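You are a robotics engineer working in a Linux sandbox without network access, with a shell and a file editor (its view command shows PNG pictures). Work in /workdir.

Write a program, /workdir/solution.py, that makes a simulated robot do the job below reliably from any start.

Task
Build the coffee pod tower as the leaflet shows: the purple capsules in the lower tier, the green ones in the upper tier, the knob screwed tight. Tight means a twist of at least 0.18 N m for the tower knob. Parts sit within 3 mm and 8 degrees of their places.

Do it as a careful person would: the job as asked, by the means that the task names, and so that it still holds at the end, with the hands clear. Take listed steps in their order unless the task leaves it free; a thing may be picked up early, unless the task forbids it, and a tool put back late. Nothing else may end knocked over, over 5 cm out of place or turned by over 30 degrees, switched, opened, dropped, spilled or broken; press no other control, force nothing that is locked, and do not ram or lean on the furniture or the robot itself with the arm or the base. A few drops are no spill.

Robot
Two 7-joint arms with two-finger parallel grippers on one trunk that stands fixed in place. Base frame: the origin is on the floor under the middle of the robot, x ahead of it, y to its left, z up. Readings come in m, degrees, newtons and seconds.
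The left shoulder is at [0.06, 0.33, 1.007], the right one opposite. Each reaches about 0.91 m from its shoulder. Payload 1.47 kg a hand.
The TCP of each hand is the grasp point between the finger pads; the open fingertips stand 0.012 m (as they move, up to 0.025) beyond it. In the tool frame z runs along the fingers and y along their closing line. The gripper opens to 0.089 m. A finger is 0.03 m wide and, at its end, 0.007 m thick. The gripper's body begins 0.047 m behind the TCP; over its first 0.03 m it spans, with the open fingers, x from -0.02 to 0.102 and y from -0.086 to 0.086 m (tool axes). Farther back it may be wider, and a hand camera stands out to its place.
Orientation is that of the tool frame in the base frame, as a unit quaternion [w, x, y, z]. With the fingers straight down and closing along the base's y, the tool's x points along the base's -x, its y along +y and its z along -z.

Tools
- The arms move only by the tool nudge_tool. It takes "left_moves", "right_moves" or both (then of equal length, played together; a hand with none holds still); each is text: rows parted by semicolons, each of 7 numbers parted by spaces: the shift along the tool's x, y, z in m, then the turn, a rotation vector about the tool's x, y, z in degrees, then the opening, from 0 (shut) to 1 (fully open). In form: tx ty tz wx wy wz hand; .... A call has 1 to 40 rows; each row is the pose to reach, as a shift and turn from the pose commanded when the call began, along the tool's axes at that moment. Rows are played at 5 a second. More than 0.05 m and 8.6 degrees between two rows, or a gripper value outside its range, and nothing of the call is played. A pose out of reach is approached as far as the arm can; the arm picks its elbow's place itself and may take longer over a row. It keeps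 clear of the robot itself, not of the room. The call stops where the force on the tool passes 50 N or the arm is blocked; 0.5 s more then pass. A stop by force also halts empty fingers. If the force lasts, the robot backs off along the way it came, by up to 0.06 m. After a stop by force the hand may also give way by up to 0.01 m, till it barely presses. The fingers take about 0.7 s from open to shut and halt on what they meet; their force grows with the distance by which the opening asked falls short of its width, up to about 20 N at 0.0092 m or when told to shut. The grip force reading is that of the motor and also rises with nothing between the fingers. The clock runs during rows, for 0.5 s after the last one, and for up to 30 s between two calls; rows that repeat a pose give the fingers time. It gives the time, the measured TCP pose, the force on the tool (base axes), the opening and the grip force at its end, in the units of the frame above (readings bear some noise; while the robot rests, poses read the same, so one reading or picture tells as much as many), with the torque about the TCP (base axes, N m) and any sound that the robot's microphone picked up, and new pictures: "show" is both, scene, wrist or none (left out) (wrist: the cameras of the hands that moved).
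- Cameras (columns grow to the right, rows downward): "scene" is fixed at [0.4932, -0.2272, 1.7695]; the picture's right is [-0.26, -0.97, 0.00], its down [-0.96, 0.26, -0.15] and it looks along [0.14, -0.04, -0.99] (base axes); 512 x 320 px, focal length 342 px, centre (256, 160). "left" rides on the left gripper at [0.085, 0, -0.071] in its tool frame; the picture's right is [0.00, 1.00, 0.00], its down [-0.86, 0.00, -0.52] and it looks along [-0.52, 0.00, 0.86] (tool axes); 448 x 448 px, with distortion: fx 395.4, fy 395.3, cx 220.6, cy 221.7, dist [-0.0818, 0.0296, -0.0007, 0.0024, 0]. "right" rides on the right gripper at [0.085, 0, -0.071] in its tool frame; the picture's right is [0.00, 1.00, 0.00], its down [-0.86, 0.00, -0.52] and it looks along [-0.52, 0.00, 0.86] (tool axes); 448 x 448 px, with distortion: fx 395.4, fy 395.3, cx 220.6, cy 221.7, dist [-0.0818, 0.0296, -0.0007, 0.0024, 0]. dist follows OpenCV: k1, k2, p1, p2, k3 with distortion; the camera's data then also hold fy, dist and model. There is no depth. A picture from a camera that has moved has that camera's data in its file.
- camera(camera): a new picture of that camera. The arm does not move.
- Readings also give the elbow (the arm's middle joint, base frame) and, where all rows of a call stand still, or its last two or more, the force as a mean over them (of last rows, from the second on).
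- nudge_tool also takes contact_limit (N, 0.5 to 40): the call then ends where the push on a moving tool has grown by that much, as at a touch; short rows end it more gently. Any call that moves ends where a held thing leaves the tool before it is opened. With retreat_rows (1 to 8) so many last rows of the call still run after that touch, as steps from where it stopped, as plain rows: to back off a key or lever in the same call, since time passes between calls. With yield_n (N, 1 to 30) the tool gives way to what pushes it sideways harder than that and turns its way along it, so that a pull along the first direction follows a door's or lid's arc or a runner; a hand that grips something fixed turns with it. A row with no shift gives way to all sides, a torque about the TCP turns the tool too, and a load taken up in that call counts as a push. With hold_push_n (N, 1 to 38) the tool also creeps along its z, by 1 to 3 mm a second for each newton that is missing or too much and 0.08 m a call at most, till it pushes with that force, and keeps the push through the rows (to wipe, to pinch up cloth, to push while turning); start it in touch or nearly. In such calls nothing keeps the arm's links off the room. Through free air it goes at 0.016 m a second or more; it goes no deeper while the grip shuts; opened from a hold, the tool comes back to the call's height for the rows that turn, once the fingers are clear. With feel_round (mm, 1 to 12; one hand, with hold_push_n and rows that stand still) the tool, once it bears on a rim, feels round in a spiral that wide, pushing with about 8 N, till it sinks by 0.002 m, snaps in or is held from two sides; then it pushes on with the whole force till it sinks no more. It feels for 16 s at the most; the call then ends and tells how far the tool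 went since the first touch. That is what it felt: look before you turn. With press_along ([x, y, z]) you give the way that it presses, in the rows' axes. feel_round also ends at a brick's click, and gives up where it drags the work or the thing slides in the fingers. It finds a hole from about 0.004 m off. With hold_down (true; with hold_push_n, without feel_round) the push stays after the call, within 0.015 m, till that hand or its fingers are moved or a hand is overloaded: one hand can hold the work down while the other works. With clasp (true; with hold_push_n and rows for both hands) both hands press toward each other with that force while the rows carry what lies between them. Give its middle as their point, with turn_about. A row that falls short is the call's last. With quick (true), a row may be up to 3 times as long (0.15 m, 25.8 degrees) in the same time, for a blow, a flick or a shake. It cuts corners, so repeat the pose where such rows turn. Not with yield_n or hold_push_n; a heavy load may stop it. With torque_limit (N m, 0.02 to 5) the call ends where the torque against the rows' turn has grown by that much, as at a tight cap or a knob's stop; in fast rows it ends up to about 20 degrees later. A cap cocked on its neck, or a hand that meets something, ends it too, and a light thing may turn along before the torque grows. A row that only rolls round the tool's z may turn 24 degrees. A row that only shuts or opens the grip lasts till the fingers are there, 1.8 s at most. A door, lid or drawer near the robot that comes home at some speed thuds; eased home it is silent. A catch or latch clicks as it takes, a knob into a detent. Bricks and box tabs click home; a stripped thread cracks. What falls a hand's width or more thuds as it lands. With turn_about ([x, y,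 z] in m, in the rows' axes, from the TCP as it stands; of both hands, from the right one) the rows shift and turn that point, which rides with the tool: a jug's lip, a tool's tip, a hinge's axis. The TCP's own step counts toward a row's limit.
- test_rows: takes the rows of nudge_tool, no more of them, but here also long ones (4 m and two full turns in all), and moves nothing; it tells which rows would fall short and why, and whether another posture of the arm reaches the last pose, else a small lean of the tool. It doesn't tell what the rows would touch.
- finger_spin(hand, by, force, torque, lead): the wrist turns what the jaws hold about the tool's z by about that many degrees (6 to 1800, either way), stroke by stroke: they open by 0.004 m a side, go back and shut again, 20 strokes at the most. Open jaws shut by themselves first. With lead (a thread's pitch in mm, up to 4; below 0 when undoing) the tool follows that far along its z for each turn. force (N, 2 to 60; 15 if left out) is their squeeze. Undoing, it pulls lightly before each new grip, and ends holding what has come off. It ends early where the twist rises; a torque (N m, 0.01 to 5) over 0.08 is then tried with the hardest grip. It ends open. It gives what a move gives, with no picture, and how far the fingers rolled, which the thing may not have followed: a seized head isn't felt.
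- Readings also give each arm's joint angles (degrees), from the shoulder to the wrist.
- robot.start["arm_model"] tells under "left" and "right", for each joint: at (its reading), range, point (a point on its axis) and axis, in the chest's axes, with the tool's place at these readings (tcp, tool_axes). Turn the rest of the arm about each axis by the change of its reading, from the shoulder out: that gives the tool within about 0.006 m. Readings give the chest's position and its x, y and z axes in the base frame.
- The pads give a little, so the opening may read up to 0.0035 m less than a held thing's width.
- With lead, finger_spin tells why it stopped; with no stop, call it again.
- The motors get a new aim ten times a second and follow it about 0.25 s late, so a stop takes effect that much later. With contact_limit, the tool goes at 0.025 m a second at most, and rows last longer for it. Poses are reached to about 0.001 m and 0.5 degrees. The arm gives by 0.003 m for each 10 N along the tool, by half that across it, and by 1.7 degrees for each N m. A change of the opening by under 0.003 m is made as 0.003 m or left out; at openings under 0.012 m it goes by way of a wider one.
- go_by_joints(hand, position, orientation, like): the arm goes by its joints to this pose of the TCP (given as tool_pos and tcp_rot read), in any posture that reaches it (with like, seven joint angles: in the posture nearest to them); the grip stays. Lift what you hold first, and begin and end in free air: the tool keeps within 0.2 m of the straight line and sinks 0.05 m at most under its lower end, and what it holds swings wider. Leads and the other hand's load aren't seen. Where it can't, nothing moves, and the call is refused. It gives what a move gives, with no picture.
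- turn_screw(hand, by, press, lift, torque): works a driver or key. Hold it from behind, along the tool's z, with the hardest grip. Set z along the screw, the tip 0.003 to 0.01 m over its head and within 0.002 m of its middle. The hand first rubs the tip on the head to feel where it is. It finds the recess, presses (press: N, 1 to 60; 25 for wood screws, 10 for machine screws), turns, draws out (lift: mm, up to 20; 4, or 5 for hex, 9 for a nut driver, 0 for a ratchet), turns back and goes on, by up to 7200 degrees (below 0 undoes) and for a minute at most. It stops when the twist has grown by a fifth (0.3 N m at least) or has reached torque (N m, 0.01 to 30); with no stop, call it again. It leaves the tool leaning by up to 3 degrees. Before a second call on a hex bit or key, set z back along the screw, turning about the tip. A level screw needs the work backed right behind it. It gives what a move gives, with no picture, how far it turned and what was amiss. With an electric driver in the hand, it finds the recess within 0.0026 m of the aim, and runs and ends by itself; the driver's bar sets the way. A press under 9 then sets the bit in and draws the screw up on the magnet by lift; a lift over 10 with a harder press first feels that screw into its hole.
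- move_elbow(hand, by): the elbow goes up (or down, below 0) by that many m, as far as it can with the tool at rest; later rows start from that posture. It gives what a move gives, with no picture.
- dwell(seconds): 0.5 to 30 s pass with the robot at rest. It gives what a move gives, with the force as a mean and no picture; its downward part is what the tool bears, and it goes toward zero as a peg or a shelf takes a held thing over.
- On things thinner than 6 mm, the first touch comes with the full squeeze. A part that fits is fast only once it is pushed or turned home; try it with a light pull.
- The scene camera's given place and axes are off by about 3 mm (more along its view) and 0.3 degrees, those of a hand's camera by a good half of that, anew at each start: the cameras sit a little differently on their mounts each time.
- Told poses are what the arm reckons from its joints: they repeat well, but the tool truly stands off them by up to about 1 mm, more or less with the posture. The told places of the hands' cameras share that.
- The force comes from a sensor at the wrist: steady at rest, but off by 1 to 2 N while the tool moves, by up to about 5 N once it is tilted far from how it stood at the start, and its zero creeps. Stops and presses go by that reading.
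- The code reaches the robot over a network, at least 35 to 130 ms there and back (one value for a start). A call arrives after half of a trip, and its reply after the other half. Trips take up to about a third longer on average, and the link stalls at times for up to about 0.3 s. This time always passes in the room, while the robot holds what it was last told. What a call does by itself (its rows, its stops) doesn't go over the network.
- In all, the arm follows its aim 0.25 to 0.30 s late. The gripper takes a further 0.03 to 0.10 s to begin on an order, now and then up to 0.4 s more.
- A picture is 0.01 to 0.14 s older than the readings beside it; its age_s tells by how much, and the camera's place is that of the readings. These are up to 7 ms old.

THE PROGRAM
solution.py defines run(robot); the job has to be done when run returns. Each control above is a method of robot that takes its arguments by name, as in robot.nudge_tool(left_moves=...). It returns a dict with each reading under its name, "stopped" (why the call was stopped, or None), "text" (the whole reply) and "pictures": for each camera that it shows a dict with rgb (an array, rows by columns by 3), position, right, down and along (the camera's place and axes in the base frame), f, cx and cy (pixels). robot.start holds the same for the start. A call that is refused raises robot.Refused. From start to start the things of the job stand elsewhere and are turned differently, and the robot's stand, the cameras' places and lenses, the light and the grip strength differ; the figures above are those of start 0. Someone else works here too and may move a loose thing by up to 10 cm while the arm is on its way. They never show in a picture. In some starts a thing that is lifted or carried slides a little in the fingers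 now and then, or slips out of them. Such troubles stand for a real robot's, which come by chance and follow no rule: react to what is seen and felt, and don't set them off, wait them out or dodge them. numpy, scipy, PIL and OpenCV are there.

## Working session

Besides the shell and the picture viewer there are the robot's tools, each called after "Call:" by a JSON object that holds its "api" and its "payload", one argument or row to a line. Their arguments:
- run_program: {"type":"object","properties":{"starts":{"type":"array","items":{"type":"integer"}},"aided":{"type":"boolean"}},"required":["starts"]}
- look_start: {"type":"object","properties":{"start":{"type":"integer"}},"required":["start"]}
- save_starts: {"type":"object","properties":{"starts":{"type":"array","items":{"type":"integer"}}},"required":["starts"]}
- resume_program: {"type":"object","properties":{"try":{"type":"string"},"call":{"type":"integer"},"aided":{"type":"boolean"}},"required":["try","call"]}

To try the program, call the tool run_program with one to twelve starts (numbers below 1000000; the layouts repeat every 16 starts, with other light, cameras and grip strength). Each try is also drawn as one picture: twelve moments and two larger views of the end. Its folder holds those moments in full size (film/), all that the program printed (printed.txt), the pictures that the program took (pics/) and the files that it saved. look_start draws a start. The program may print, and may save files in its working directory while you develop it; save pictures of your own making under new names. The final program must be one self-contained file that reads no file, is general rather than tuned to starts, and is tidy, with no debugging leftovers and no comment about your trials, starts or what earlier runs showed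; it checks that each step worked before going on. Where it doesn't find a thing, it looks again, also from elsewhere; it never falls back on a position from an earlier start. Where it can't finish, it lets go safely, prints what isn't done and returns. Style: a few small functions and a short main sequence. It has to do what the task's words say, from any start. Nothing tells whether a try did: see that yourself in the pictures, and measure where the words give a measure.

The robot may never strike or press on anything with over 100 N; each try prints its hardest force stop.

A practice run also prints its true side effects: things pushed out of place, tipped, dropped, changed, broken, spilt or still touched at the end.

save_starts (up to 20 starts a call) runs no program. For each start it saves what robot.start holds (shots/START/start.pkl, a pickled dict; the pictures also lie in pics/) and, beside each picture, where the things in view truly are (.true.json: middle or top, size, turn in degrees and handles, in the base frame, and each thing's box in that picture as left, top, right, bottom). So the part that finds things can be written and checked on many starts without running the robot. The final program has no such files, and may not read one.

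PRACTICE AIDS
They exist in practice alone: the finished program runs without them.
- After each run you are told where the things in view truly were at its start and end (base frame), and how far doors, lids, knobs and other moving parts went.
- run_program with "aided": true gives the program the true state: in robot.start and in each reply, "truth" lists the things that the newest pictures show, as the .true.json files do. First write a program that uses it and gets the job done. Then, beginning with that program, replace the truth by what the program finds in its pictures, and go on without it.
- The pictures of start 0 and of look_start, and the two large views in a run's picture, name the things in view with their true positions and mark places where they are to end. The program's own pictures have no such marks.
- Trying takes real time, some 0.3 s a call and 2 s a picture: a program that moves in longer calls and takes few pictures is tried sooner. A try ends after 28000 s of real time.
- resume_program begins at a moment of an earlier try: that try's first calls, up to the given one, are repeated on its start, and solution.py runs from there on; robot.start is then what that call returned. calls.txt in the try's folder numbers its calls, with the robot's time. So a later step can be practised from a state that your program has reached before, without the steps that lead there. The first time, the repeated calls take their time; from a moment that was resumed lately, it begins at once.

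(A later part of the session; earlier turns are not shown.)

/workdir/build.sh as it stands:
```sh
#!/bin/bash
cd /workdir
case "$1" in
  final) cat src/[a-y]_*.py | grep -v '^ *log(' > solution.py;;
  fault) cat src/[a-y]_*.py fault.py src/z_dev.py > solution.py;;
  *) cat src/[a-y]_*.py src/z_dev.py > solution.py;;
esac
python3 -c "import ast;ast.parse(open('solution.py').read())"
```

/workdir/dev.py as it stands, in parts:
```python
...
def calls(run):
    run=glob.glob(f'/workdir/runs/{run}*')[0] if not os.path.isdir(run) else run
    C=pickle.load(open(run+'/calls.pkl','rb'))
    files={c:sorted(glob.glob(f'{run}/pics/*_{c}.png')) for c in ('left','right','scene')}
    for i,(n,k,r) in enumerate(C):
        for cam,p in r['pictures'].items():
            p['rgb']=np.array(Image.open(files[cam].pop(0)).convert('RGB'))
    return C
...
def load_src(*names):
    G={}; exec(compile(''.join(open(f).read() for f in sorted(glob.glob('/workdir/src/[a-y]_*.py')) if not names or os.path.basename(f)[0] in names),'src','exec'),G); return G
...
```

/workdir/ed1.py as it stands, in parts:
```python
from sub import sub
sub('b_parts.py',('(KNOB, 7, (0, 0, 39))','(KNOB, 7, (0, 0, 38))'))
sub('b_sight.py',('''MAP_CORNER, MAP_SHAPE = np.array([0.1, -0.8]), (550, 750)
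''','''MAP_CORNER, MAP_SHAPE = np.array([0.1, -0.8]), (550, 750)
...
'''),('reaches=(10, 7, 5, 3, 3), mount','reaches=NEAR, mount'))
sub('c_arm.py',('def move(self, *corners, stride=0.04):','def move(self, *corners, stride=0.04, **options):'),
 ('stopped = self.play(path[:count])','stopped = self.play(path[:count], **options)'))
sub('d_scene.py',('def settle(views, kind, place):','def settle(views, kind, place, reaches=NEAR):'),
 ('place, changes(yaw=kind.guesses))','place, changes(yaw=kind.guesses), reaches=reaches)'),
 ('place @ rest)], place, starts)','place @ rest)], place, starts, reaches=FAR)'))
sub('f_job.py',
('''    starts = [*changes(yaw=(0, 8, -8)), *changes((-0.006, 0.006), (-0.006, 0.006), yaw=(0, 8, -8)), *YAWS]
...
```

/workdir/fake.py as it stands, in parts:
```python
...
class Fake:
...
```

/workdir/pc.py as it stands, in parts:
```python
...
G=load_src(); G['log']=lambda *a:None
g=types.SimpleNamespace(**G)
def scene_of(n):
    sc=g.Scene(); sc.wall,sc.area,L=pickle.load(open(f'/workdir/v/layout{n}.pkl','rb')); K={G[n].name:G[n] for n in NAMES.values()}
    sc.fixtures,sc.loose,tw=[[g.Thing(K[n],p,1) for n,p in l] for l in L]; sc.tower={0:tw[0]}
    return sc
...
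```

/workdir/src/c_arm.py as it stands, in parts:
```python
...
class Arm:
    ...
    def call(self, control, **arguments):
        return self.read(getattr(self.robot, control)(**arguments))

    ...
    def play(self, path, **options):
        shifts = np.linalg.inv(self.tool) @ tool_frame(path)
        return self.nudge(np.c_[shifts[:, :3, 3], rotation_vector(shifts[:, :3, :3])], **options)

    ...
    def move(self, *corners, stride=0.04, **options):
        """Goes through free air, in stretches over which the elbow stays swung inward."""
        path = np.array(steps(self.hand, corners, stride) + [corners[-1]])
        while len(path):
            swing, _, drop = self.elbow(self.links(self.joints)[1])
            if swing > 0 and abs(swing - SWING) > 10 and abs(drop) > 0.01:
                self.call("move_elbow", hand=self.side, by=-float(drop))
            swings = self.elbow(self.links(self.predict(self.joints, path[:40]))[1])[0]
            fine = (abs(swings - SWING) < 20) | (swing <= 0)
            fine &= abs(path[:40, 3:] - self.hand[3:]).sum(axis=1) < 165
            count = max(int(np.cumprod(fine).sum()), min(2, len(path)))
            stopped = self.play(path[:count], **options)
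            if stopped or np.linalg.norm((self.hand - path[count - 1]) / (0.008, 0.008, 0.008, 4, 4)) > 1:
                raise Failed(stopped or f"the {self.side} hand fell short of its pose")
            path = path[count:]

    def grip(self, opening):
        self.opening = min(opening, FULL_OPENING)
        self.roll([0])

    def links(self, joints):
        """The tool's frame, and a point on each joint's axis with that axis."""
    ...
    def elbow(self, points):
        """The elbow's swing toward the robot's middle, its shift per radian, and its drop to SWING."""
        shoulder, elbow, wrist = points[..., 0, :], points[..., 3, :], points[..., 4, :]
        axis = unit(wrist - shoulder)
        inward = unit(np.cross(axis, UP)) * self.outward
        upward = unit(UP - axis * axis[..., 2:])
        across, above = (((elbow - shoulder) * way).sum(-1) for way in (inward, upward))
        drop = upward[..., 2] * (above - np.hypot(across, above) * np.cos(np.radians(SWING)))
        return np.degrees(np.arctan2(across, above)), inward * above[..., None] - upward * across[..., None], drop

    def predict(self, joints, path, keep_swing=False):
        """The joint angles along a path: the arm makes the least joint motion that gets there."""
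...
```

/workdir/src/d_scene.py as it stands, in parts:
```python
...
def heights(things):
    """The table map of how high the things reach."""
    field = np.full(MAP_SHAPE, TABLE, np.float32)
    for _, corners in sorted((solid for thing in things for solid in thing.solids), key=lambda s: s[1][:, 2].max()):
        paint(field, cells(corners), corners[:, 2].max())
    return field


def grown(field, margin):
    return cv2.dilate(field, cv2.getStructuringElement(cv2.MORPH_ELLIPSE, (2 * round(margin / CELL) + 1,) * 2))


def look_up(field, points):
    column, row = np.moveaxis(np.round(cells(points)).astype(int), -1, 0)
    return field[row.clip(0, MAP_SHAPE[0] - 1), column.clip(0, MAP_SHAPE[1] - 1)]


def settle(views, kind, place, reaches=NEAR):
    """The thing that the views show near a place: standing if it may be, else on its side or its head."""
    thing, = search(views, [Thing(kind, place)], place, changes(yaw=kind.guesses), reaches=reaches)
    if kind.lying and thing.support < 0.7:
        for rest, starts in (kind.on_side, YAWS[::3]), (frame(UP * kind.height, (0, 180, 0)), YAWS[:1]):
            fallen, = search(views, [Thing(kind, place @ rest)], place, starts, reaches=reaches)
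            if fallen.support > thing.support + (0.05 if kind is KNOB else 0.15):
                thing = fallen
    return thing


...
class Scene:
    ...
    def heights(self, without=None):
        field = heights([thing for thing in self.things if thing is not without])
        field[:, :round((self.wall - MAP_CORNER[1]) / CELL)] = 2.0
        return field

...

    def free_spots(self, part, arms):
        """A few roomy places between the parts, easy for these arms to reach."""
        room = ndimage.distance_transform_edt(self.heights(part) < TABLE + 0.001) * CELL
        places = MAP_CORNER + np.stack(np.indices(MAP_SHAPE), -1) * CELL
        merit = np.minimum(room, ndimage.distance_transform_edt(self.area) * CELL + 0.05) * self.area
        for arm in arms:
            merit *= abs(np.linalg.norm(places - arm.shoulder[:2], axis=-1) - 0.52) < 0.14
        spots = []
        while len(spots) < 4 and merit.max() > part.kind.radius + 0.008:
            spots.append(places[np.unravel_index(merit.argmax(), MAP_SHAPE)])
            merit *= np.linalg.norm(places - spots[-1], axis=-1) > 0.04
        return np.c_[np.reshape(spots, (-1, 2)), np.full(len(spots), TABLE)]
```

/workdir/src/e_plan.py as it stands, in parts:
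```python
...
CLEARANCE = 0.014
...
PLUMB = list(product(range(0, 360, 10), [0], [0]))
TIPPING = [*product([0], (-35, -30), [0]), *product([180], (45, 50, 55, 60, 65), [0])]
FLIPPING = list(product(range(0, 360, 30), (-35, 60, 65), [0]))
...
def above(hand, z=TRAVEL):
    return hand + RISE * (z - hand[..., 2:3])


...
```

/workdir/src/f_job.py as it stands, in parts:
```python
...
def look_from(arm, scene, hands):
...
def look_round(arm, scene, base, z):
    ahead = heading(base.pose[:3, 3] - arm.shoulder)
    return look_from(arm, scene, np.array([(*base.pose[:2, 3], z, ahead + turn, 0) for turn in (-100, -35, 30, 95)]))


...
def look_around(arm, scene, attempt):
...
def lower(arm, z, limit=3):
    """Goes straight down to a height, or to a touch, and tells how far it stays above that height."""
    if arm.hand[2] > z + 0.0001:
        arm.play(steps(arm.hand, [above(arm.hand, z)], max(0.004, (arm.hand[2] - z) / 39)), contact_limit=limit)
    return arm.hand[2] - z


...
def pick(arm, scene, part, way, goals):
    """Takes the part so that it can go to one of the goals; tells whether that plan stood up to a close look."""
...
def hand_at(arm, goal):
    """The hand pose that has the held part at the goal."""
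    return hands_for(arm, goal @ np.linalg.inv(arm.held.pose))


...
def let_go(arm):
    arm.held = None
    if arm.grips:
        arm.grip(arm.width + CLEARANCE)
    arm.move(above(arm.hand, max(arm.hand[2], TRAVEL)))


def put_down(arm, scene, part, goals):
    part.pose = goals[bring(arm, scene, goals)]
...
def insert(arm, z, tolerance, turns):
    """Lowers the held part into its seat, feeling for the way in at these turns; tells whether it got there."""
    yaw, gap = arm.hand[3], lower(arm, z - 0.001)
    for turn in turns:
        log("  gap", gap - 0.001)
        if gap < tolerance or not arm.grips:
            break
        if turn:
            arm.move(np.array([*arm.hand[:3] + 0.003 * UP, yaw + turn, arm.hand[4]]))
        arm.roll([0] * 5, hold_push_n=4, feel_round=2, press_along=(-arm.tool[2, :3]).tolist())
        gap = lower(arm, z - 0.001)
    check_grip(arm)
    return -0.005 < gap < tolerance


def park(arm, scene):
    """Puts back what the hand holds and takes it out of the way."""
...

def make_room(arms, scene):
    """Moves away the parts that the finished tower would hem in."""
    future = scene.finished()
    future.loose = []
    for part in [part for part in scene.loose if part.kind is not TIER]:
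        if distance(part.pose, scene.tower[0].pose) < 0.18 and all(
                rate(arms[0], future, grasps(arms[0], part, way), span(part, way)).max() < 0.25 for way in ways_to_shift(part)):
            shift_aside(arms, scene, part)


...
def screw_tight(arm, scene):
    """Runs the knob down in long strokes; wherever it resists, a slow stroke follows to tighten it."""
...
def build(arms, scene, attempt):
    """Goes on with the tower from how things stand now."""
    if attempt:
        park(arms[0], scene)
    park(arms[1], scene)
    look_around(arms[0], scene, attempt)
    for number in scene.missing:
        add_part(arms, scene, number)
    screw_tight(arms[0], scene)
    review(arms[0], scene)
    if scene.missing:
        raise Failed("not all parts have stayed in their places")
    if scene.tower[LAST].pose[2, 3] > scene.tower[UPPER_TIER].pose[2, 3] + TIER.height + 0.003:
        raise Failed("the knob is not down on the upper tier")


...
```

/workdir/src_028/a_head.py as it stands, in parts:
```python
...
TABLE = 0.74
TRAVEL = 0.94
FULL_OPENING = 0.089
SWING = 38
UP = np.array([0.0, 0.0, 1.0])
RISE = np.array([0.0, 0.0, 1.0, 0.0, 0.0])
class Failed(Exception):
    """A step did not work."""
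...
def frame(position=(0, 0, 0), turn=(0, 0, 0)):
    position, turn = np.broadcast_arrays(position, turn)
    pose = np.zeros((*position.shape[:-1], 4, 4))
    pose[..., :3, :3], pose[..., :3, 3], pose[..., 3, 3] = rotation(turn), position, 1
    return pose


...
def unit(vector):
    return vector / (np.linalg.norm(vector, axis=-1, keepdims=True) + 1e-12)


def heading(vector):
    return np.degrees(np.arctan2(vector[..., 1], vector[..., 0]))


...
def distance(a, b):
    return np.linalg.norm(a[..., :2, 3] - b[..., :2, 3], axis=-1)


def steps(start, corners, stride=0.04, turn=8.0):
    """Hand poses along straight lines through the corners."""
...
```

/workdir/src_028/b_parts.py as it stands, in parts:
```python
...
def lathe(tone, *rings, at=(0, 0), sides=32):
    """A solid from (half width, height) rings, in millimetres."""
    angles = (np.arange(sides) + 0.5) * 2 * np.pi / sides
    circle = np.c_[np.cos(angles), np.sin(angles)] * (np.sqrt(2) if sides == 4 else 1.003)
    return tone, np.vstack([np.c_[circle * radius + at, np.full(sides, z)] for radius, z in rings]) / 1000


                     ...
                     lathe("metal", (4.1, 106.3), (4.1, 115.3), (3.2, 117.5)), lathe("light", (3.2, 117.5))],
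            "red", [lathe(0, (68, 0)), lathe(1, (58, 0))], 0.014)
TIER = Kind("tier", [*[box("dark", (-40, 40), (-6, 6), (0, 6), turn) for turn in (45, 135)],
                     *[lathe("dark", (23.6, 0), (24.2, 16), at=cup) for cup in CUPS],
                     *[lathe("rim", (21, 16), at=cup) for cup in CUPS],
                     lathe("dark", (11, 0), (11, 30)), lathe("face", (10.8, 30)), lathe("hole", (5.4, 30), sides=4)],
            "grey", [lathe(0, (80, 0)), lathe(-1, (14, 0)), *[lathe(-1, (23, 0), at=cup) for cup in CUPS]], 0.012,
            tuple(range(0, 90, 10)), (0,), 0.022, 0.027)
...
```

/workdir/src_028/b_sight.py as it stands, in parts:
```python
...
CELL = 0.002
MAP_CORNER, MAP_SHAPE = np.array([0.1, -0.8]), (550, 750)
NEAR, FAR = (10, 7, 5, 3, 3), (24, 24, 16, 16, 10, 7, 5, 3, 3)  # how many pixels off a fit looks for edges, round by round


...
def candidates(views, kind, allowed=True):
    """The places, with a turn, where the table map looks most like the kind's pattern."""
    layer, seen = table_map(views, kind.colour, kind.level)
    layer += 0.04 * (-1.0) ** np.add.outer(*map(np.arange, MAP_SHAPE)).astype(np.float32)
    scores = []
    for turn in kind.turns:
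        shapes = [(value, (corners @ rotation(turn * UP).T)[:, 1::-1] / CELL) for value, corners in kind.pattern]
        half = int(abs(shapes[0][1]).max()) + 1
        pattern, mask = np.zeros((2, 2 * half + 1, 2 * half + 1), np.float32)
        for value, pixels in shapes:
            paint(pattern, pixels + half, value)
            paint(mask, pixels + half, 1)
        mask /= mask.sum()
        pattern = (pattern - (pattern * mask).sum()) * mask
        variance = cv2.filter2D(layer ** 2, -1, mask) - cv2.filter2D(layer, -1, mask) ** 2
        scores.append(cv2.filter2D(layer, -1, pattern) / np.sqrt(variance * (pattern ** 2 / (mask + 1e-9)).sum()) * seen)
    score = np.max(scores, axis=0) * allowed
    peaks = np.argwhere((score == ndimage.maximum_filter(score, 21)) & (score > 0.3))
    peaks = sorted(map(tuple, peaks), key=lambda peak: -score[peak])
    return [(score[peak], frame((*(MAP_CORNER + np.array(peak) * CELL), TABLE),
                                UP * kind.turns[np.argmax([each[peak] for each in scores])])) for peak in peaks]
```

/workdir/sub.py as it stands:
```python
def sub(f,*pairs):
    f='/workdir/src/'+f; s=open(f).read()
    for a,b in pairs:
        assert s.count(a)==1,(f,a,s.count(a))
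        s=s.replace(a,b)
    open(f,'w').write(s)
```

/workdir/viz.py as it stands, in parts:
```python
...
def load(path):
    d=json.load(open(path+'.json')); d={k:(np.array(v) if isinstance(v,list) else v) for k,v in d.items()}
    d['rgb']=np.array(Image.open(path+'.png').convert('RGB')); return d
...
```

```bash
cd /workdir && cp -r src src_031 && cat > ed2.py <<'EOF'
from sub import sub
sub('a_head.py',("TRAVEL = 0.94\n","TRAVEL = 0.94\nREACH = 0.68  # how far from its shoulder a hand still hangs plumb over the tower\n"))
sub('b_parts.py',("""            "red", [lathe(0, (68, 0)), lathe(1, (58, 0))], 0.014)""","""            "red", [lathe(0, (68, 0)), lathe(1, (58, 0))], 0.014, (0,), (0,), 0.010, 0.092)"""))
sub('b_sight.py',("MAP_CORNER, MAP_SHAPE = np.array([0.1, -0.8]), (550, 750)\n","MAP_CORNER, MAP_SHAPE = np.array([0.1, -0.8]), (550, 750)\nMAP_PLACES = MAP_CORNER + np.stack(np.indices(MAP_SHAPE), -1) * CELL\n"))
sub('c_arm.py',('''        """Goes through free air, in stretches over which the elbow stays swung inward."""
        path = np.array(steps(self.hand, corners, stride) + [corners[-1]])
        while len(path):
            swing, _, drop = self.elbow(self.links(self.joints)[1])
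            if swing > 0 and abs(swing - SWING) > 10 and abs(drop) > 0.01:
                self.call("move_elbow", hand=self.side, by=-float(drop))
            swings = self.elbow(self.links(self.predict(self.joints, path[:40]))[1])[0]
            fine = (abs(swings - SWING) < 20) | (swing <= 0)
''','''        """Goes through free air, in stretches between which it keeps the elbow swung inward, or at least upright."""
        path = np.array(steps(self.hand, corners, stride) + [corners[-1]])
        while len(path):
            swing, _, drop = self.elbow(self.links(self.joints)[1])
            aim = SWING if swing > 0 else 0
            if self.hand[2] > TRAVEL - 0.005 and abs(swing - aim) > 10 and abs(drop) > 0.01:
                self.call("move_elbow", hand=self.side, by=-float(drop))
            swings = self.elbow(self.links(self.predict(self.joints, path[:40]))[1])[0]
            fine = (abs(swings - aim) < 20) | (path[:40, 2] < TRAVEL + 0.001) & (self.hand[2] <= TRAVEL - 0.005)
'''),
("self.opening = min(opening, FULL_OPENING)","self.opening = np.clip(opening, 0, FULL_OPENING)"),
('''its shift per radian, and its drop to SWING."""''','''its shift per radian, and how far it should drop."""'''),
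("np.cos(np.radians(SWING)))","np.cos(np.radians(SWING * (across > 0))))"))
sub('d_scene.py',('''    def free_spots(self, part, arms):
        """A few roomy places between the parts, easy for these arms to reach."""
        room = ndimage.distance_transform_edt(self.heights(part) < TABLE + 0.001) * CELL
        places = MAP_CORNER + np.stack(np.indices(MAP_SHAPE), -1) * CELL
        merit = np.minimum(room, ndimage.distance_transform_edt(self.area) * CELL + 0.05) * self.area
        for arm in arms:
            merit *= abs(np.linalg.norm(places - arm.shoulder[:2], axis=-1) - 0.52) < 0.14
        spots = []
        while len(spots) < 4 and merit.max() > part.kind.radius + 0.008:
            spots.append(places[np.unravel_index(merit.argmax(), MAP_SHAPE)])
            merit *= np.linalg.norm(places - spots[-1], axis=-1) > 0.04
''','''    def room(self, part):
        """The table map of how far off the nearest other thing is."""
        return ndimage.distance_transform_edt(self.heights(part) < TABLE + 0.001) * CELL

    def site(self, arm):
        """A better pose nearby for the base if the tower would lack room or be out of reach, else None."""
        base = self.tower[0]
        spare = np.minimum(self.room(base) - TIER.radius, REACH - distances_from(arm.shoulder))
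        spare = np.minimum(spare, MAP_PLACES[..., 1] - self.wall - 0.17)
        if look_up(spare, base.pose[:3, 3]) > 0.001:
            return None
        place = best_place(np.minimum(spare, 0.02) - distances_from(base.pose[:3, 3]) / 5)
        return frame((*place - base.pose[:2, 3], 0)) @ base.pose

    def free_spots(self, part, arms):
        """A few roomy places between the parts, easy for these arms to reach."""
        merit = np.minimum(self.room(part), ndimage.distance_transform_edt(self.area) * CELL + 0.05) * self.area
        for arm in arms:
            merit *= abs(distances_from(arm.shoulder) - 0.52) < 0.14
        spots = []
        while len(spots) < 4 and merit.max() > part.kind.radius + 0.008:
            spots.append(best_place(merit))
            merit *= distances_from(spots[-1]) > 0.04
'''),
('''def settle(views''','''def distances_from(point):
    return np.linalg.norm(MAP_PLACES - point[:2], axis=-1)


def best_place(merit):
    return MAP_PLACES[np.unravel_index(merit.argmax(), MAP_SHAPE)]


def settle(views'''))
sub('b_sight.py',("frame((*(MAP_CORNER + np.array(peak) * CELL), TABLE),\n                                UP * kind.turns[np.argmax([each[peak] for each in scores])])) for peak in peaks]",
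"frame((*MAP_PLACES[peak], TABLE), UP * kind.turns[np.argmax([each[peak] for each in scores])]))\n            for peak in peaks]"))
sub('e_plan.py',("TIPPING = ","SQUARE = list(product(range(0, 360, 90), range(-20, 51, 10), [0]))\nTIPPING = "))
sub('f_job.py',('''    ahead = heading(base.pose[:3, 3] - arm.shoulder)
    return look_from(arm, scene, np.array([(*base.pose[:2, 3], z, ahead + turn, 0) for turn in (-100, -35, 30, 95)]))
''','''    away = base.pose[:2, 3] - arm.shoulder[:2]
    place = arm.shoulder[:2] + unit(away) * min(np.linalg.norm(away), REACH)
    return look_from(arm, scene, np.array([(*place, z, heading(away) + turn, 0) for turn in (-100, -35, 30, 95)]))
'''),
('''def make_room(''','''def shift_base(arm, scene, goal):
    """Carries the bare base by its post, just off the table."""
    base = scene.tower.pop(0)
    scene.loose.append(base)
    if not pick(arm, scene, base, SQUARE, goal[None]):
        raise Failed("the hand cannot take the base")
    hand = hand_at(arm, goal)
    arm.move(arm.hand + 0.008 * RISE)
    arm.move(hand + 0.008 * RISE, stride=0.005, contact_limit=5)
    lower(arm, hand[2] - 0.002)
    let_go(arm)


def make_room('''),
('''    look_around(arms[0], scene, attempt)
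''','''    look_around(arms[0], scene, attempt)
    if len(scene.tower) == 1 and (site := scene.site(arms[0])) is not None:
        shift_base(arms[0], scene, site)
        look_around(arms[0], scene, attempt)
'''))
EOF
python3 ed2.py && ./build.sh && python3 --version && cat > bp.py <<'EOF'
# planner coverage with the base pushed about; perception is stubbed
from pc import *
def dry(n,seed):
    rng=np.random.default_rng([n,seed,7]); sc=scene_of(n); base=sc.tower[0]; old=base.pose
    occ=g.grown(sc.heights(base),0.008)>g.TABLE+0.001
    for _ in range(300):
        a=rng.uniform(0,2*np.pi); d=rng.uniform(0.05,0.10) if seed else 0
        base.pose=g.frame((d*np.cos(a),d*np.sin(a),0))@old
        if not (occ&(g.heights([base])>g.TABLE+0.001)).any(): break
    else: base.pose=old
    F=Fake(G,n); arms=(g.Arm(F,'right'),g.Arm(F,'left')); out=[]
    def lg(*a):
        if a[0] in('  grasp','  place'):
            h=a[1]; out.append('%s(%.0f,%.0f)'%(a[0][2],h[3],h[4]))
        if a[0]=='  turned': F.pull=True
    G['log']=lg; t0=time.time(); res='ok'; p=base.pose.copy(); note=''
    try:
        g.park(arms[1],sc); g.look_from(arms[0],sc,g.VIEWPOINTS); g.look_round(arms[0],sc,base,0.89)
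        site=sc.site(arms[0])
        if site is not None:
            note='SHIFT %s from old %.0f'%(np.round((site-p)[:2,3]*1000),g.distance(site,old)*1000)
            G['shift_base'](arms[0],sc,site); base.pose=site; sc.tower={0:base}
            if sc.site(arms[0]) is not None: note+=' STILL BAD'
            g.look_from(arms[0],sc,g.VIEWPOINTS); g.look_round(arms[0],sc,base,0.89)
        if FULL:
            for k in sc.missing: G['add_part'](arms,sc,k)
            g.screw_tight(arms[0],sc); g.look_round(arms[0],sc,sc.tower[0],0.96); g.park(arms[0],sc)
    except g.Failed as e: res='FAILED '+str(e)
    Q=np.array(F.hist['right']); L=arms[0].links(Q)[1]; sw=arms[0].elbow(L)[0][30:]
    print(n,seed,'d %.3f wall %.3f'%(np.linalg.norm(p[:2,3]-arms[0].shoulder[:2]),p[1,3]-sc.wall),note,res,'%.0fs'%(time.time()-t0),'j4 %.0f %.0f swing %.0f %.0f elbow %.3f W %.3f'%(Q[:,3].min(),Q[:,3].max(),sw.min(),sw.max(),L[:,3,1].min()-sc.wall,L[:,4,1].min()-sc.wall),len(F.calls),' '.join(out[:1 if note else 0]),flush=True)
FULL=sys.argv[1]=='full'
for seed in eval(sys.argv[2]):
    for n in range(16): dry(n,seed)
EOF
export OMP_NUM_THREADS=1; (timeout 550 python3 bp.py short "range(1,12)" > v/bp1.txt 2>&1 &) ; timeout 560 python3 bp.py full "[0]"; grep -c . v/bp1.txt; grep -c SHIFT v/bp1.txt; grep 'FAIL\|BAD\|Error' v/bp1.txt; grep SHIFT v/bp1.txt | head -40
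```

```text
Python 3.13.15
0 0 d 0.661 wall 0.280  ok 30s j4 56 144 swing 8 83 elbow 0.262 W 0.143 274 
1 0 d 0.596 wall 0.274  ok 27s j4 57 147 swing 11 95 elbow 0.242 W 0.128 262 
2 0 d 0.508 wall 0.302  ok 32s j4 72 144 swing -10 94 elbow 0.152 W 0.150 282 
3 0 d 0.660 wall 0.270  ok 31s j4 51 147 swing 4 71 elbow 0.199 W 0.136 275 
4 0 d 0.650 wall 0.282  ok 30s j4 61 145 swing -15 72 elbow 0.071 W 0.119 275 
5 0 d 0.499 wall 0.260  ok 32s j4 63 150 swing 5 93 elbow 0.179 W 0.133 298 
6 0 d 0.676 wall 0.274  ok 36s j4 46 142 swing -1 75 elbow 0.140 W 0.118 297 
7 0 d 0.570 wall 0.267  ok 32s j4 67 153 swing -1 88 elbow 0.232 W 0.119 271 
8 0 d 0.571 wall 0.263  ok 29s j4 56 154 swing -13 88 elbow 0.082 W 0.119 264 
9 0 d 0.602 wall 0.279  ok 31s j4 59 145 swing 4 78 elbow 0.182 W 0.129 252 
10 0 d 0.484 wall 0.303  ok 33s j4 74 147 swing -41 97 elbow 0.133 W 0.118 291 
11 0 d 0.574 wall 0.255  ok 29s j4 66 139 swing 12 88 elbow 0.201 W 0.099 263 
12 0 d 0.513 wall 0.266  ok 34s j4 55 149 swing -3 94 elbow 0.173 W 0.135 292 
13 0 d 0.577 wall 0.313  ok 30s j4 55 146 swing -57 80 elbow -0.031 W 0.121 267 
14 0 d 0.596 wall 0.295  ok 34s j4 65 152 swing 10 79 elbow 0.283 W 0.107 273 
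15 0 d 0.646 wall 0.287  ok 33s j4 53 146 swing 0 73 elbow 0.148 W 0.108 250 
176
95
0 1 d 0.704 wall 0.252 SHIFT [-46.   6.] from old 22 ok 1s j4 48 139 swing 20 57 elbow 0.275 W 0.153 58 g(-4,20)
1 1 d 0.566 wall 0.184 SHIFT [14. 32.] from old 59 ok 2s j4 89 139 swing 14 57 elbow 0.234 W 0.191 65 g(88,0)
3 1 d 0.734 wall 0.273 SHIFT [-72. -17.] from old 14 ok 2s j4 48 139 swing 12 54 elbow 0.199 W 0.136 58 g(3,20)
4 1 d 0.693 wall 0.348 SHIFT [-27. -28.] from old 38 ok 2s j4 48 139 swing 12 57 elbow 0.201 W 0.179 61 g(11,10)
6 1 d 0.599 wall 0.311 SHIFT [ 22. -25.] from old 68 ok 2s j4 79 139 swing 18 56 elbow 0.197 W 0.193 65 g(89,0)
7 1 d 0.592 wall 0.315 SHIFT [-22.   1.] from old 49 ok 2s j4 86 139 swing 16 58 elbow 0.299 W 0.142 63 g(86,0)
8 1 d 0.479 wall 0.230 SHIFT [21. 12.] from old 69 ok 2s j4 102 139 swing 8 57 elbow 0.187 W 0.132 64 g(111,0)
9 1 d 0.581 wall 0.353 SHIFT [ 36. -73.] from old 10 ok 2s j4 86 139 swing 17 56 elbow 0.197 W 0.143 61 g(91,0)
15 1 d 0.726 wall 0.273 SHIFT [-72.  15.] from old 13 ok 2s j4 48 139 swing 12 54 elbow 0.199 W 0.155 59 g(-15,20)
0 2 d 0.732 wall 0.266 SHIFT [-73.  -0.] from old 14 ok 2s j4 48 139 swing 20 57 elbow 0.280 W 0.153 58 g(-4,20)
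1 2 d 0.666 wall 0.276 SHIFT [-21.  -0.] from old 49 ok 2s j4 57 139 swing 11 57 elbow 0.241 W 0.191 62 g(-2,10)
2 2 d 0.462 wall 0.228 SHIFT [36. 24.] from old 50 ok 2s j4 102 139 swing 0 57 elbow 0.188 W 0.183 60 g(92,0)
3 2 d 0.606 wall 0.223 SHIFT [ 3. 25.] from old 48 ok 2s j4 79 139 swing 18 56 elbow 0.197 W 0.136 62 g(93,0)
6 2 d 0.620 wall 0.240 SHIFT [13. 20.] from old 39 ok 2s j4 70 139 swing 18 57 elbow 0.199 W 0.193 63 g(89,0)
7 2 d 0.590 wall 0.340 SHIFT [-16. -22.] from old 51 ok 2s j4 86 139 swing 16 58 elbow 0.299 W 0.142 63 g(86,0)
9 2 d 0.581 wall 0.350 SHIFT [ 35. -70.] from old 10 ok 2s j4 86 139 swing 17 56 elbow 0.197 W 0.143 61 g(91,0)
15 2 d 0.645 wall 0.350 SHIFT [  1. -24.] from old 44 ok 2s j4 67 139 swing 20 56 elbow 0.199 W 0.155 61 g(75,0)
0 3 d 0.620 wall 0.306 SHIFT [ 23. -12.] from old 25 ok 2s j4 69 139 swing 18 58 elbow 0.299 W 0.153 59 g(-4,10)
4 3 d 0.685 wall 0.355 SHIFT [-17. -35.] from old 38 ok 2s j4 48 139 swing 12 57 elbow 0.201 W 0.179 61 g(11,10)
6 3 d 0.597 wall 0.258 SHIFT [18. 22.] from old 59 ok 2s j4 77 139 swing 18 56 elbow 0.199 W 0.193 65 g(89,0)
7 3 d 0.553 wall 0.339 SHIFT [ 20. -21.] from old 51 ok 2s j4 93 139 swing 13 58 elbow 0.299 W 0.142 63 g(86,0)
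8 3 d 0.538 wall 0.317 SHIFT [ 14. -31.] from old 42 ok 2s j4 100 139 swing 14 57 elbow 0.199 W 0.132 64 g(111,0)
9 3 d 0.585 wall 0.325 SHIFT [ 22. -45.] from old 10 ok 2s j4 86 139 swing 17 56 elbow 0.197 W 0.143 61 g(91,0)
10 3 d 0.544 wall 0.368 SHIFT [-17. -12.] from old 59 ok 2s j4 100 139 swing 13 57 elbow 0.251 W 0.118 65 g(100,0)
14 3 d 0.568 wall 0.218 SHIFT [13. 22.] from old 56 ok 2s j4 90 139 swing 14 58 elbow 0.279 W 0.107 63 g(54,0)
15 3 d 0.620 wall 0.345 SHIFT [  6. -21.] from old 54 ok 2s j4 77 139 swing 19 58 elbow 0.199 W 0.155 61 g(75,0)
0 4 d 0.662 wall 0.227 SHIFT [-11.  27.] from old 28 ok 2s j4 59 139 swing 20 57 elbow 0.274 W 0.153 61 g(-4,20)
2 4 d 0.523 wall 0.256 SHIFT [-22.  -4.] from old 50 ok 1s j4 102 139 swing 11 58 elbow 0.240 W 0.183 60 g(92,0)
3 4 d 0.710 wall 0.295 SHIFT [-49. -13.] from old 13 ok 1s j4 48 139 swing 12 58 elbow 0.199 W 0.136 58 g(3,10)
4 4 d 0.678 wall 0.349 SHIFT [-11. -29.] from old 38 ok 1s j4 49 139 swing 12 57 elbow 0.201 W 0.179 61 g(11,10)
5 4 d 0.427 wall 0.180 SHIFT [14. 38.] from old 61 ok 2s j4 102 139 swing 3 58 elbow 0.159 W 0.133 60 g(76,0)
12 4 d 0.421 wall 0.268 SHIFT [ 18. -14.] from old 77 ok 2s j4 102 139 swing 2 58 elbow 0.200 W 0.187 67 g(92,0)
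15 4 d 0.664 wall 0.359 SHIFT [  2. -29.] from old 43 ok 2s j4 58 139 swing 11 57 elbow 0.199 W 0.155 63 g(75,0)
0 5 d 0.593 wall 0.280 SHIFT [37.  0.] from old 31 ok 2s j4 71 139 swing 17 57 elbow 0.297 W 0.153 63 g(86,-10)
2 5 d 0.472 wall 0.252 SHIFT [29.  0.] from old 50 ok 2s j4 102 139 swing 3 57 elbow 0.204 W 0.183 60 g(92,0)
3 5 d 0.589 wall 0.225 SHIFT [21. 23.] from old 48 ok 2s j4 79 139 swing 17 58 elbow 0.197 W 0.136 62 g(93,0)
7 5 d 0.577 wall 0.341 SHIFT [ -2. -23.] from old 51 ok 2s j4 91 139 swing 16 58 elbow 0.299 W 0.142 63 g(86,0)
8 5 d 0.514 wall 0.278 SHIFT [21. -8.] from old 42 ok 2s j4 102 139 swing 12 57 elbow 0.199 W 0.132 64 g(111,0)
9 5 d 0.658 wall 0.243 SHIFT [-37.  25.] from old 30 ok 2s j4 61 139 swing 11 55 elbow 0.196 W 0.143 58 g(1,10)
10 5 d 0.471 wall 0.347 SHIFT [28. -1.] from old 43 ok 2s j4 102 139 swing 3 58 elbow 0.217 W 0.118 65 g(100,0)
```

```bash
cd /workdir && cat > sw.py <<'EOF'
from pc import *
import fake
n=int(sys.argv[1]); sc=scene_of(n); F=Fake(G,n); arms=(g.Arm(F,'right'),g.Arm(F,'left'))
def lg(*a):
    if a[0]=='  turned': F.pull=True
    if a[0].startswith('STEP'): print(*a)
G['log']=lg
old=F.nudge_tool
import traceback
def nt(**k):
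    m=len(F.hist['right']); r=old(**k)
    Q=np.array(F.hist['right'][m:])
    if len(Q):
        L=arms[0].links(Q)[1]; sw=arms[0].elbow(L)[0]
        if sw.min()<8 or sw.max()>70: print('  ',[f.name for f in traceback.extract_stack()[1:-3]],len(Q)//2,'swing %.0f -> %.0f (%.0f %.0f)'%(sw[0],sw[-1],sw.min(),sw.max()),'z %.3f'%F.arms['right'].hand[2],'ey-wall %.3f'%(L[:,3,1].min()-sc.wall))
    return r
F.nudge_tool=nt
g.park(arms[1],sc); g.look_from(arms[0],sc,g.VIEWPOINTS); g.look_round(arms[0],sc,sc.tower[0],0.89)
for k in sc.missing: G['add_part'](arms,sc,k)
g.screw_tight(arms[0],sc); g.look_round(arms[0],sc,sc.tower[0],0.96); g.park(arms[0],sc)
EOF
export OMP_NUM_THREADS=1; python3 sw.py 13 > v/a.txt & python3 sw.py 10; wait; echo; cat v/a.txt
cat > rs.py <<'EOF'
# real swing range in recorded runs
from dev import *
import types,sys
G=load_src(); g=types.SimpleNamespace(**G)
for f in sorted(glob.glob('runs/%s*/calls.pkl'%sys.argv[1])):
    C=pickle.load(open(f,'rb')); A=g.Arm(types.SimpleNamespace(start=C[0][2]),'right'); B=g.Arm(types.SimpleNamespace(start=C[0][2]),'left')
    Q=np.array([r['right_joint angles'] for n,k,r in C[6:] if 'right_joint angles' in r]); L=A.links(Q)[1]; sw=A.elbow(L)[0]
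    Ql=np.array([r['left_joint angles'] for n,k,r in C if 'left_joint angles' in r]); swl=B.elbow(B.links(Ql)[1])[0]
    print(f[5:-10],'swing %.0f %.0f'%(sw.min(),sw.max()),'elbow y %.3f'%L[:,3,1].min(),'j4 %.0f'%Q[:,3].min(),'left %.0f %.0f'%(swl.min(),swl.max()))
EOF
python3 rs.py 031
```

```text
STEP tier
   ['add_part', 'fetch', 'pick', 'travel', 'move', 'play'] 12 swing 8 -> 20 (6 25) z 0.940 ey-wall 0.225
STEP purple capsule
STEP purple capsule
STEP purple capsule
STEP purple capsule
STEP spacer
STEP tier
STEP green capsule
STEP green capsule
STEP green capsule
STEP green capsule
STEP knob
   ['add_part', 'fetch', 'put_down', 'bring', 'travel', 'move', 'play'] 20 swing 44 -> -41 (-41 44) z 0.940 ey-wall 0.133
STEP screw
   ['screw_tight', 'stroke', 'roll'] 12 swing 38 -> 82 (38 82) z 0.903 ey-wall 0.358
   ['screw_tight', 'stroke', 'grip', 'roll'] 1 swing 82 -> 82 (82 82) z 0.903 ey-wall 0.457
   ['screw_tight', 'stroke', 'roll'] 12 swing 82 -> 42 (42 82) z 0.903 ey-wall 0.373
   ['screw_tight', 'stroke', 'roll'] 12 swing 42 -> 84 (42 84) z 0.903 ey-wall 0.373
   ['screw_tight', 'stroke', 'grip', 'roll'] 1 swing 84 -> 84 (84 84) z 0.903 ey-wall 0.459
   ['screw_tight', 'stroke', 'roll'] 12 swing 84 -> 47 (47 84) z 0.903 ey-wall 0.386
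   ['screw_tight', 'stroke', 'roll'] 12 swing 47 -> 86 (47 86) z 0.903 ey-wall 0.386
   ['screw_tight', 'stroke', 'grip', 'roll'] 1 swing 86 -> 86 (86 86) z 0.903 ey-wall 0.461
   ['screw_tight', 'stroke', 'roll'] 12 swing 86 -> 51 (51 86) z 0.903 ey-wall 0.398
   ['screw_tight', 'stroke', 'roll'] 12 swing 51 -> 88 (51 88) z 0.903 ey-wall 0.398
   ['screw_tight', 'stroke', 'grip', 'roll'] 1 swing 88 -> 88 (88 88) z 0.903 ey-wall 0.462
   ['screw_tight', 'stroke', 'roll'] 12 swing 88 -> 55 (55 88) z 0.903 ey-wall 0.409
   ['screw_tight', 'stroke', 'roll'] 12 swing 55 -> 90 (55 90) z 0.903 ey-wall 0.409
   ['screw_tight', 'stroke', 'grip', 'roll'] 1 swing 90 -> 90 (90 90) z 0.903 ey-wall 0.463
   ['screw_tight', 'stroke', 'roll'] 12 swing 90 -> 58 (58 90) z 0.903 ey-wall 0.418
   ['screw_tight', 'stroke', 'roll'] 12 swing 58 -> 91 (58 91) z 0.903 ey-wall 0.418
   ['screw_tight', 'stroke', 'grip', 'roll'] 1 swing 91 -> 91 (91 91) z 0.903 ey-wall 0.463
   ['screw_tight', 'stroke', 'roll'] 12 swing 91 -> 62 (62 91) z 0.903 ey-wall 0.426
   ['screw_tight', 'stroke', 'roll'] 12 swing 62 -> 93 (62 93) z 0.903 ey-wall 0.426
   ['screw_tight', 'stroke', 'grip', 'roll'] 1 swing 93 -> 93 (93 93) z 0.903 ey-wall 0.464
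   ['screw_tight', 'stroke', 'roll'] 12 swing 93 -> 65 (65 93) z 0.903 ey-wall 0.432
   ['screw_tight', 'stroke', 'roll'] 12 swing 65 -> 94 (65 94) z 0.903 ey-wall 0.432
   ['screw_tight', 'stroke', 'grip', 'roll'] 1 swing 94 -> 94 (94 94) z 0.903 ey-wall 0.464
   ['screw_tight', 'stroke', 'roll'] 12 swing 94 -> 68 (68 94) z 0.903 ey-wall 0.438
   ['screw_tight', 'stroke', 'roll'] 12 swing 68 -> 96 (68 96) z 0.903 ey-wall 0.438
   ['screw_tight', 'stroke', 'grip', 'roll'] 1 swing 96 -> 96 (96 96) z 0.903 ey-wall 0.464
   ['screw_tight', 'stroke', 'roll'] 12 swing 96 -> 71 (71 96) z 0.903 ey-wall 0.443
   ['screw_tight', 'stroke', 'squeeze', 'grip', 'roll'] 1 swing 71 -> 71 (71 71) z 0.903 ey-wall 0.443
   ['screw_tight', 'stroke', 'roll'] 12 swing 71 -> 97 (71 97) z 0.903 ey-wall 0.443
   ['screw_tight', 'stroke', 'grip', 'roll'] 1 swing 97 -> 97 (97 97) z 0.903 ey-wall 0.464
   ['screw_tight', 'stroke', 'roll'] 12 swing 97 -> 74 (74 97) z 0.903 ey-wall 0.447
   ['screw_tight', 'stroke', 'squeeze', 'grip', 'roll'] 1 swing 74 -> 74 (74 74) z 0.903 ey-wall 0.447
   ['screw_tight', 'stroke', 'roll'] 22 swing 74 -> 79 (74 79) z 0.903 ey-wall 0.447
   ['screw_tight', 'stroke', 'grip', 'roll'] 1 swing 79 -> 79 (79 79) z 0.903 ey-wall 0.454
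   ['screw_tight', 'stroke', 'roll'] 12 swing 79 -> 74 (74 79) z 0.903 ey-wall 0.447
   ['screw_tight', 'let_go', 'move', 'play'] 2 swing 74 -> 74 (74 74) z 0.940 ey-wall 0.441

STEP tier
STEP purple capsule
STEP purple capsule
STEP purple capsule
   ['add_part', 'bring', 'travel', 'move', 'play'] 10 swing 20 -> -55 (-57 32) z 0.940 ey-wall -0.031
STEP purple capsule
STEP spacer
STEP tier
STEP green capsule
STEP green capsule
STEP green capsule
STEP green capsule
STEP knob
   ['add_part', 'fetch', 'put_down', 'bring', 'travel', 'move', 'play'] 23 swing 34 -> 23 (1 34) z 0.940 ey-wall 0.158
STEP screw
   ['screw_tight', 'stroke', 'roll'] 12 swing 33 -> 71 (33 71) z 0.903 ey-wall 0.294
   ['screw_tight', 'stroke', 'grip', 'roll'] 1 swing 71 -> 71 (71 71) z 0.903 ey-wall 0.373
   ['screw_tight', 'stroke', 'roll'] 12 swing 71 -> 35 (35 71) z 0.903 ey-wall 0.300
   ['screw_tight', 'stroke', 'roll'] 12 swing 35 -> 73 (35 73) z 0.903 ey-wall 0.300
   ['screw_tight', 'stroke', 'grip', 'roll'] 1 swing 73 -> 73 (73 73) z 0.903 ey-wall 0.375
   ['screw_tight', 'stroke', 'roll'] 12 swing 73 -> 38 (38 73) z 0.903 ey-wall 0.306
   ['screw_tight', 'stroke', 'roll'] 12 swing 38 -> 74 (38 74) z 0.903 ey-wall 0.306
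   ['screw_tight', 'stroke', 'grip', 'roll'] 1 swing 74 -> 74 (74 74) z 0.903 ey-wall 0.377
   ['screw_tight', 'stroke', 'roll'] 12 swing 74 -> 40 (40 74) z 0.903 ey-wall 0.312
   ['screw_tight', 'stroke', 'roll'] 12 swing 40 -> 76 (40 76) z 0.903 ey-wall 0.312
   ['screw_tight', 'stroke', 'grip', 'roll'] 1 swing 76 -> 76 (76 76) z 0.903 ey-wall 0.379
   ['screw_tight', 'stroke', 'roll'] 12 swing 76 -> 43 (43 76) z 0.903 ey-wall 0.319
   ['screw_tight', 'stroke', 'roll'] 12 swing 43 -> 77 (43 77) z 0.903 ey-wall 0.319
   ['screw_tight', 'stroke', 'grip', 'roll'] 1 swing 77 -> 77 (77 77) z 0.903 ey-wall 0.380
   ['screw_tight', 'stroke', 'roll'] 12 swing 77 -> 45 (45 77) z 0.903 ey-wall 0.326
   ['screw_tight', 'stroke', 'roll'] 12 swing 45 -> 79 (45 79) z 0.903 ey-wall 0.326
   ['screw_tight', 'stroke', 'grip', 'roll'] 1 swing 79 -> 79 (79 79) z 0.903 ey-wall 0.382
   ['screw_tight', 'stroke', 'roll'] 12 swing 79 -> 48 (48 79) z 0.903 ey-wall 0.332
   ['screw_tight', 'stroke', 'roll'] 12 swing 48 -> 80 (48 80) z 0.903 ey-wall 0.332
   ['screw_tight', 'stroke', 'grip', 'roll'] 1 swing 80 -> 80 (80 80) z 0.903 ey-wall 0.383
   ['screw_tight', 'stroke', 'roll'] 12 swing 80 -> 51 (51 80) z 0.903 ey-wall 0.339
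031_start112 swing -128 59 elbow y -0.527 j4 22 left -5 -1
031_start113 swing 19 71 elbow y -0.264 j4 66 left -8 -0
031_start114 swing 18 72 elbow y -0.283 j4 72 left -5 -3
031_start115 swing 18 73 elbow y -0.262 j4 49 left -5 -2
031_start117 swing 17 69 elbow y -0.285 j4 76 left -12 -1
031_start118 swing 17 74 elbow y -0.259 j4 45 left 1 56
031_start119 swing 18 71 elbow y -0.270 j4 67 left 0 48
031_start120 swing 18 71 elbow y -0.267 j4 54 left -6 -2
031_start122 swing 12 75 elbow y -0.263 j4 84 left -9 -1
031_start123 swing 18 71 elbow y -0.261 j4 45 left -8 -0
031_start126 swing 18 71 elbow y -0.298 j4 75 left -6 -2
031_start135 swing 19 70 elbow y -0.262 j4 66 left -6 -2
```

```bash
cd /workdir && cat > ed3.py <<'EOF'
from sub import sub
sub('c_arm.py',("if self.hand[2] > TRAVEL - 0.005 and abs(swing - aim) > 10","if abs(swing - aim) > 10"),
("fine = (abs(swings - aim) < 20) | (path[:40, 2] < TRAVEL + 0.001) & (self.hand[2] <= TRAVEL - 0.005)\n            fine &= abs(path[:40, 3:] - self.hand[3:]).sum(axis=1) < 165\n",
 "fine = (abs(swings - aim) < 20) & (abs(path[:40, 3:] - self.hand[3:]).sum(axis=1) < 165)\n"))
sub('f_job.py',("""        arm.grip(arm.width + CLEARANCE)
    arm.move(above(arm.hand, max(arm.hand[2], TRAVEL)))
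""","""        arm.grip(arm.width + CLEARANCE)
    if arm.hand[2] < TRAVEL - 0.01:
        arm.play([arm.hand + 0.035 * RISE])
    arm.move(above(arm.hand, max(arm.hand[2], TRAVEL)))
"""),
("arm.move(np.array([*arm.hand[:3] + 0.003 * UP, yaw + turn, arm.hand[4]]))","arm.play(steps(arm.hand, [np.array([*arm.hand[:3] + 0.003 * UP, yaw + turn, arm.hand[4]])]))"),
("    arm.move(arm.hand + 0.008 * RISE)\n","    arm.play([arm.hand + 0.008 * RISE])\n"))
EOF
python3 ed3.py && ./build.sh; export OMP_NUM_THREADS=1; (timeout 560 python3 bp.py full "[1]" > v/bp1.txt 2>&1 &) ; timeout 560 python3 bp.py full "[0]"; sleep 5; cat v/bp1.txt
```

```text
0 0 d 0.661 wall 0.280  ok 33s j4 56 141 swing 18 70 elbow 0.290 W 0.143 298 
1 0 d 0.596 wall 0.274  ok 28s j4 57 147 swing 18 79 elbow 0.251 W 0.130 284 
2 0 d 0.508 wall 0.302  ok 33s j4 71 144 swing 18 94 elbow 0.249 W 0.145 308 
3 0 d 0.660 wall 0.270  ok 33s j4 51 147 swing 18 71 elbow 0.199 W 0.136 287 
4 0 d 0.650 wall 0.282  ok 30s j4 61 145 swing 18 72 elbow 0.201 W 0.113 307 
5 0 d 0.499 wall 0.260  ok 33s j4 63 150 swing 16 93 elbow 0.199 W 0.133 333 
6 0 d 0.676 wall 0.274  ok 34s j4 46 142 swing 18 70 elbow 0.187 W 0.121 317 
7 0 d 0.570 wall 0.267  ok 30s j4 67 153 swing 18 88 elbow 0.299 W 0.128 297 
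8 0 d 0.571 wall 0.263  ok 26s j4 56 151 swing 18 88 elbow 0.199 W 0.120 287 
9 0 d 0.602 wall 0.279  ok 28s j4 59 145 swing 18 78 elbow 0.199 W 0.129 274 
10 0 d 0.484 wall 0.303  ok 31s j4 74 147 swing 18 97 elbow 0.251 W 0.118 313 
11 0 d 0.574 wall 0.255  ok 27s j4 66 139 swing 18 88 elbow 0.201 W 0.099 283 
12 0 d 0.513 wall 0.266  ok 29s j4 55 149 swing 18 94 elbow 0.249 W 0.136 312 
13 0 d 0.577 wall 0.313  ok 27s j4 55 146 swing 19 80 elbow 0.199 W 0.121 288 
14 0 d 0.596 wall 0.295  ok 31s j4 65 151 swing 18 79 elbow 0.300 W 0.107 294 
15 0 d 0.646 wall 0.287  ok 28s j4 53 146 swing 18 73 elbow 0.199 W 0.113 275 
0 1 d 0.704 wall 0.252 SHIFT [-46.   6.] from old 22 ok 35s j4 47 139 swing 18 71 elbow 0.279 W 0.134 335 g(-4,20)
1 1 d 0.566 wall 0.184 SHIFT [14. 32.] from old 59 ok 30s j4 55 149 swing 18 80 elbow 0.251 W 0.142 334 g(88,0)
2 1 d 0.489 wall 0.248  ok 34s j4 75 146 swing 18 96 elbow 0.249 W 0.124 319 
3 1 d 0.734 wall 0.273 SHIFT [-72. -17.] from old 14 ok 34s j4 48 147 swing 18 71 elbow 0.199 W 0.136 332 g(3,20)
4 1 d 0.693 wall 0.348 SHIFT [-27. -28.] from old 38 ok 31s j4 48 146 swing 18 71 elbow 0.201 W 0.120 326 g(11,10)
5 1 d 0.460 wall 0.214  ok 33s j4 76 152 swing 18 98 elbow 0.199 W 0.131 333 
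6 1 d 0.599 wall 0.311 SHIFT [ 22. -25.] from old 68 ok 32s j4 45 142 swing 18 77 elbow 0.197 W 0.127 334 g(89,0)
7 1 d 0.592 wall 0.315 SHIFT [-22.   1.] from old 49 ok 31s j4 70 153 swing 18 88 elbow 0.299 W 0.142 341 g(86,0)
8 1 d 0.479 wall 0.230 SHIFT [21. 12.] from old 69 ok 28s j4 69 151 swing 18 94 elbow 0.199 W 0.130 330 g(111,0)
9 1 d 0.581 wall 0.353 SHIFT [ 36. -73.] from old 10 ok 29s j4 59 145 swing 18 79 elbow 0.197 W 0.132 314 g(91,0)
10 1 d 0.525 wall 0.270  ok 29s j4 70 147 swing 18 93 elbow 0.251 W 0.118 301 
11 1 d 0.617 wall 0.236  ok 27s j4 65 148 swing 18 76 elbow 0.201 W 0.093 294 
12 1 d 0.560 wall 0.324  ok 29s j4 45 145 swing 17 89 elbow 0.249 W 0.145 307 
13 1 d 0.544 wall 0.254  ok 27s j4 43 146 swing 18 91 elbow 0.199 W 0.129 274 
14 1 d 0.639 wall 0.260  ok 31s j4 52 150 swing 18 73 elbow 0.289 W 0.107 298 
15 1 d 0.726 wall 0.273 SHIFT [-72.  15.] from old 13 ok 29s j4 48 150 swing 18 71 elbow 0.199 W 0.120 319 g(-15,20)
```

Call:
{"api": "resume_program", "payload": {
  "try": "031_start112",
  "call": 44,
  "aided": true
}}

```text
start 112: the program ran to its end; ended at 865 s after 414 calls; force stops 0; side effects: none; picture: runs/032_start112/film.png
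truly, at the start (base frame, m): pod tower base middle [0.72, -0.282, 0.799], turned -94.0 degrees; pod tier middle [0.796, -0.11, 0.755], turned 0.0 degrees; purple coffee capsule middle [0.491, -0.078, 0.762], turned 42.0 degrees; purple coffee capsule middle [0.623, -0.043, 0.762], turned -92.0 degrees; purple coffee capsule middle [0.535, -0.287, 0.762], turned -79.0 degrees; purple coffee capsule middle [0.512, -0.507, 0.762], turned 110.0 degrees; pod tier middle [0.79, -0.462, 0.755], turned -99.0 degrees; green coffee capsule middle [0.482, -0.431, 0.762], turned -173.0 degrees; green coffee capsule middle [0.46, -0.185, 0.762], turned -18.0 degrees; green coffee capsule middle [0.641, -0.459, 0.762], turned 140.0 degrees; green coffee capsule middle [0.593, -0.129, 0.762], turned 164.0 degrees; spacer sleeve middle [0.607, -0.211, 0.756], turned -52.0 degrees; tower knob middle [0.6, -0.358, 0.755], turned 150.0 degrees; label middle [0.66, 0.065, 0.815], turned -90.0 degrees; label feeder middle [0.696, 0.065, 0.777], turned -90.0 degrees; mailer right inner wall middle [0.603, 0.182, 0.741], turned to 0.0 degrees (shut 90.0, open 0.0)
truly, at the end (base frame, m): pod tower base middle [0.716, -0.302, 0.798], turned -100.0 degrees; pod tier middle [0.716, -0.302, 0.831], turned -9.0 degrees; purple coffee capsule middle [0.686, -0.259, 0.779], turned 86.0 degrees; purple coffee capsule middle [0.746, -0.345, 0.779], turned -173.0 degrees; purple coffee capsule middle [0.672, -0.331, 0.779], turned -92.0 degrees; purple coffee capsule middle [0.759, -0.271, 0.779], turned -99.0 degrees; pod tier middle [0.716, -0.302, 0.769], turned -11.0 degrees; green coffee capsule middle [0.673, -0.332, 0.841], turned -145.0 degrees; green coffee capsule middle [0.746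, -0.345, 0.841], turned 33.0 degrees; green coffee capsule middle [0.758, -0.271, 0.841], turned 150.0 degrees; green coffee capsule middle [0.685, -0.259, 0.841], turned 137.0 degrees; spacer sleeve middle [0.716, -0.302, 0.8], turned -8.0 degrees; tower knob middle [0.716, -0.302, 0.867], turned -130.0 degrees; mailer right outer wall middle [0.603, 0.257, 0.741], turned to 0.0 degrees (shut 90.0, open 0.0); mailer right wall top middle [0.603, 0.219, 0.741], turned to 0.0 degrees (shut 90.0, open 0.0)
truly, parts that move: mailer right inner wall turns from 90 (shut) to 0 (open) degrees: 0 at the start, 0 to 0 on the way, 0 at the end; mailer right outer wall turns from 90 (shut) to 0 (open) degrees: 0 at the start, 0 to 0 on the way, 0 at the end; mailer right wall top turns from 90 (shut) to 0 (open) degrees: 0 at the start, 0 to 0 on the way, 0 at the end; mailer front wall turns from 90 (shut) to 0 (open) degrees: 0 at the start, 0 to 0 on the way, 0 at the end; mailer right front ear turns from 90 (shut) to 0 (open) degrees: -0 at the start, -0 to -0 on the way, -0 at the end
The tower is built and its knob is tight.
```

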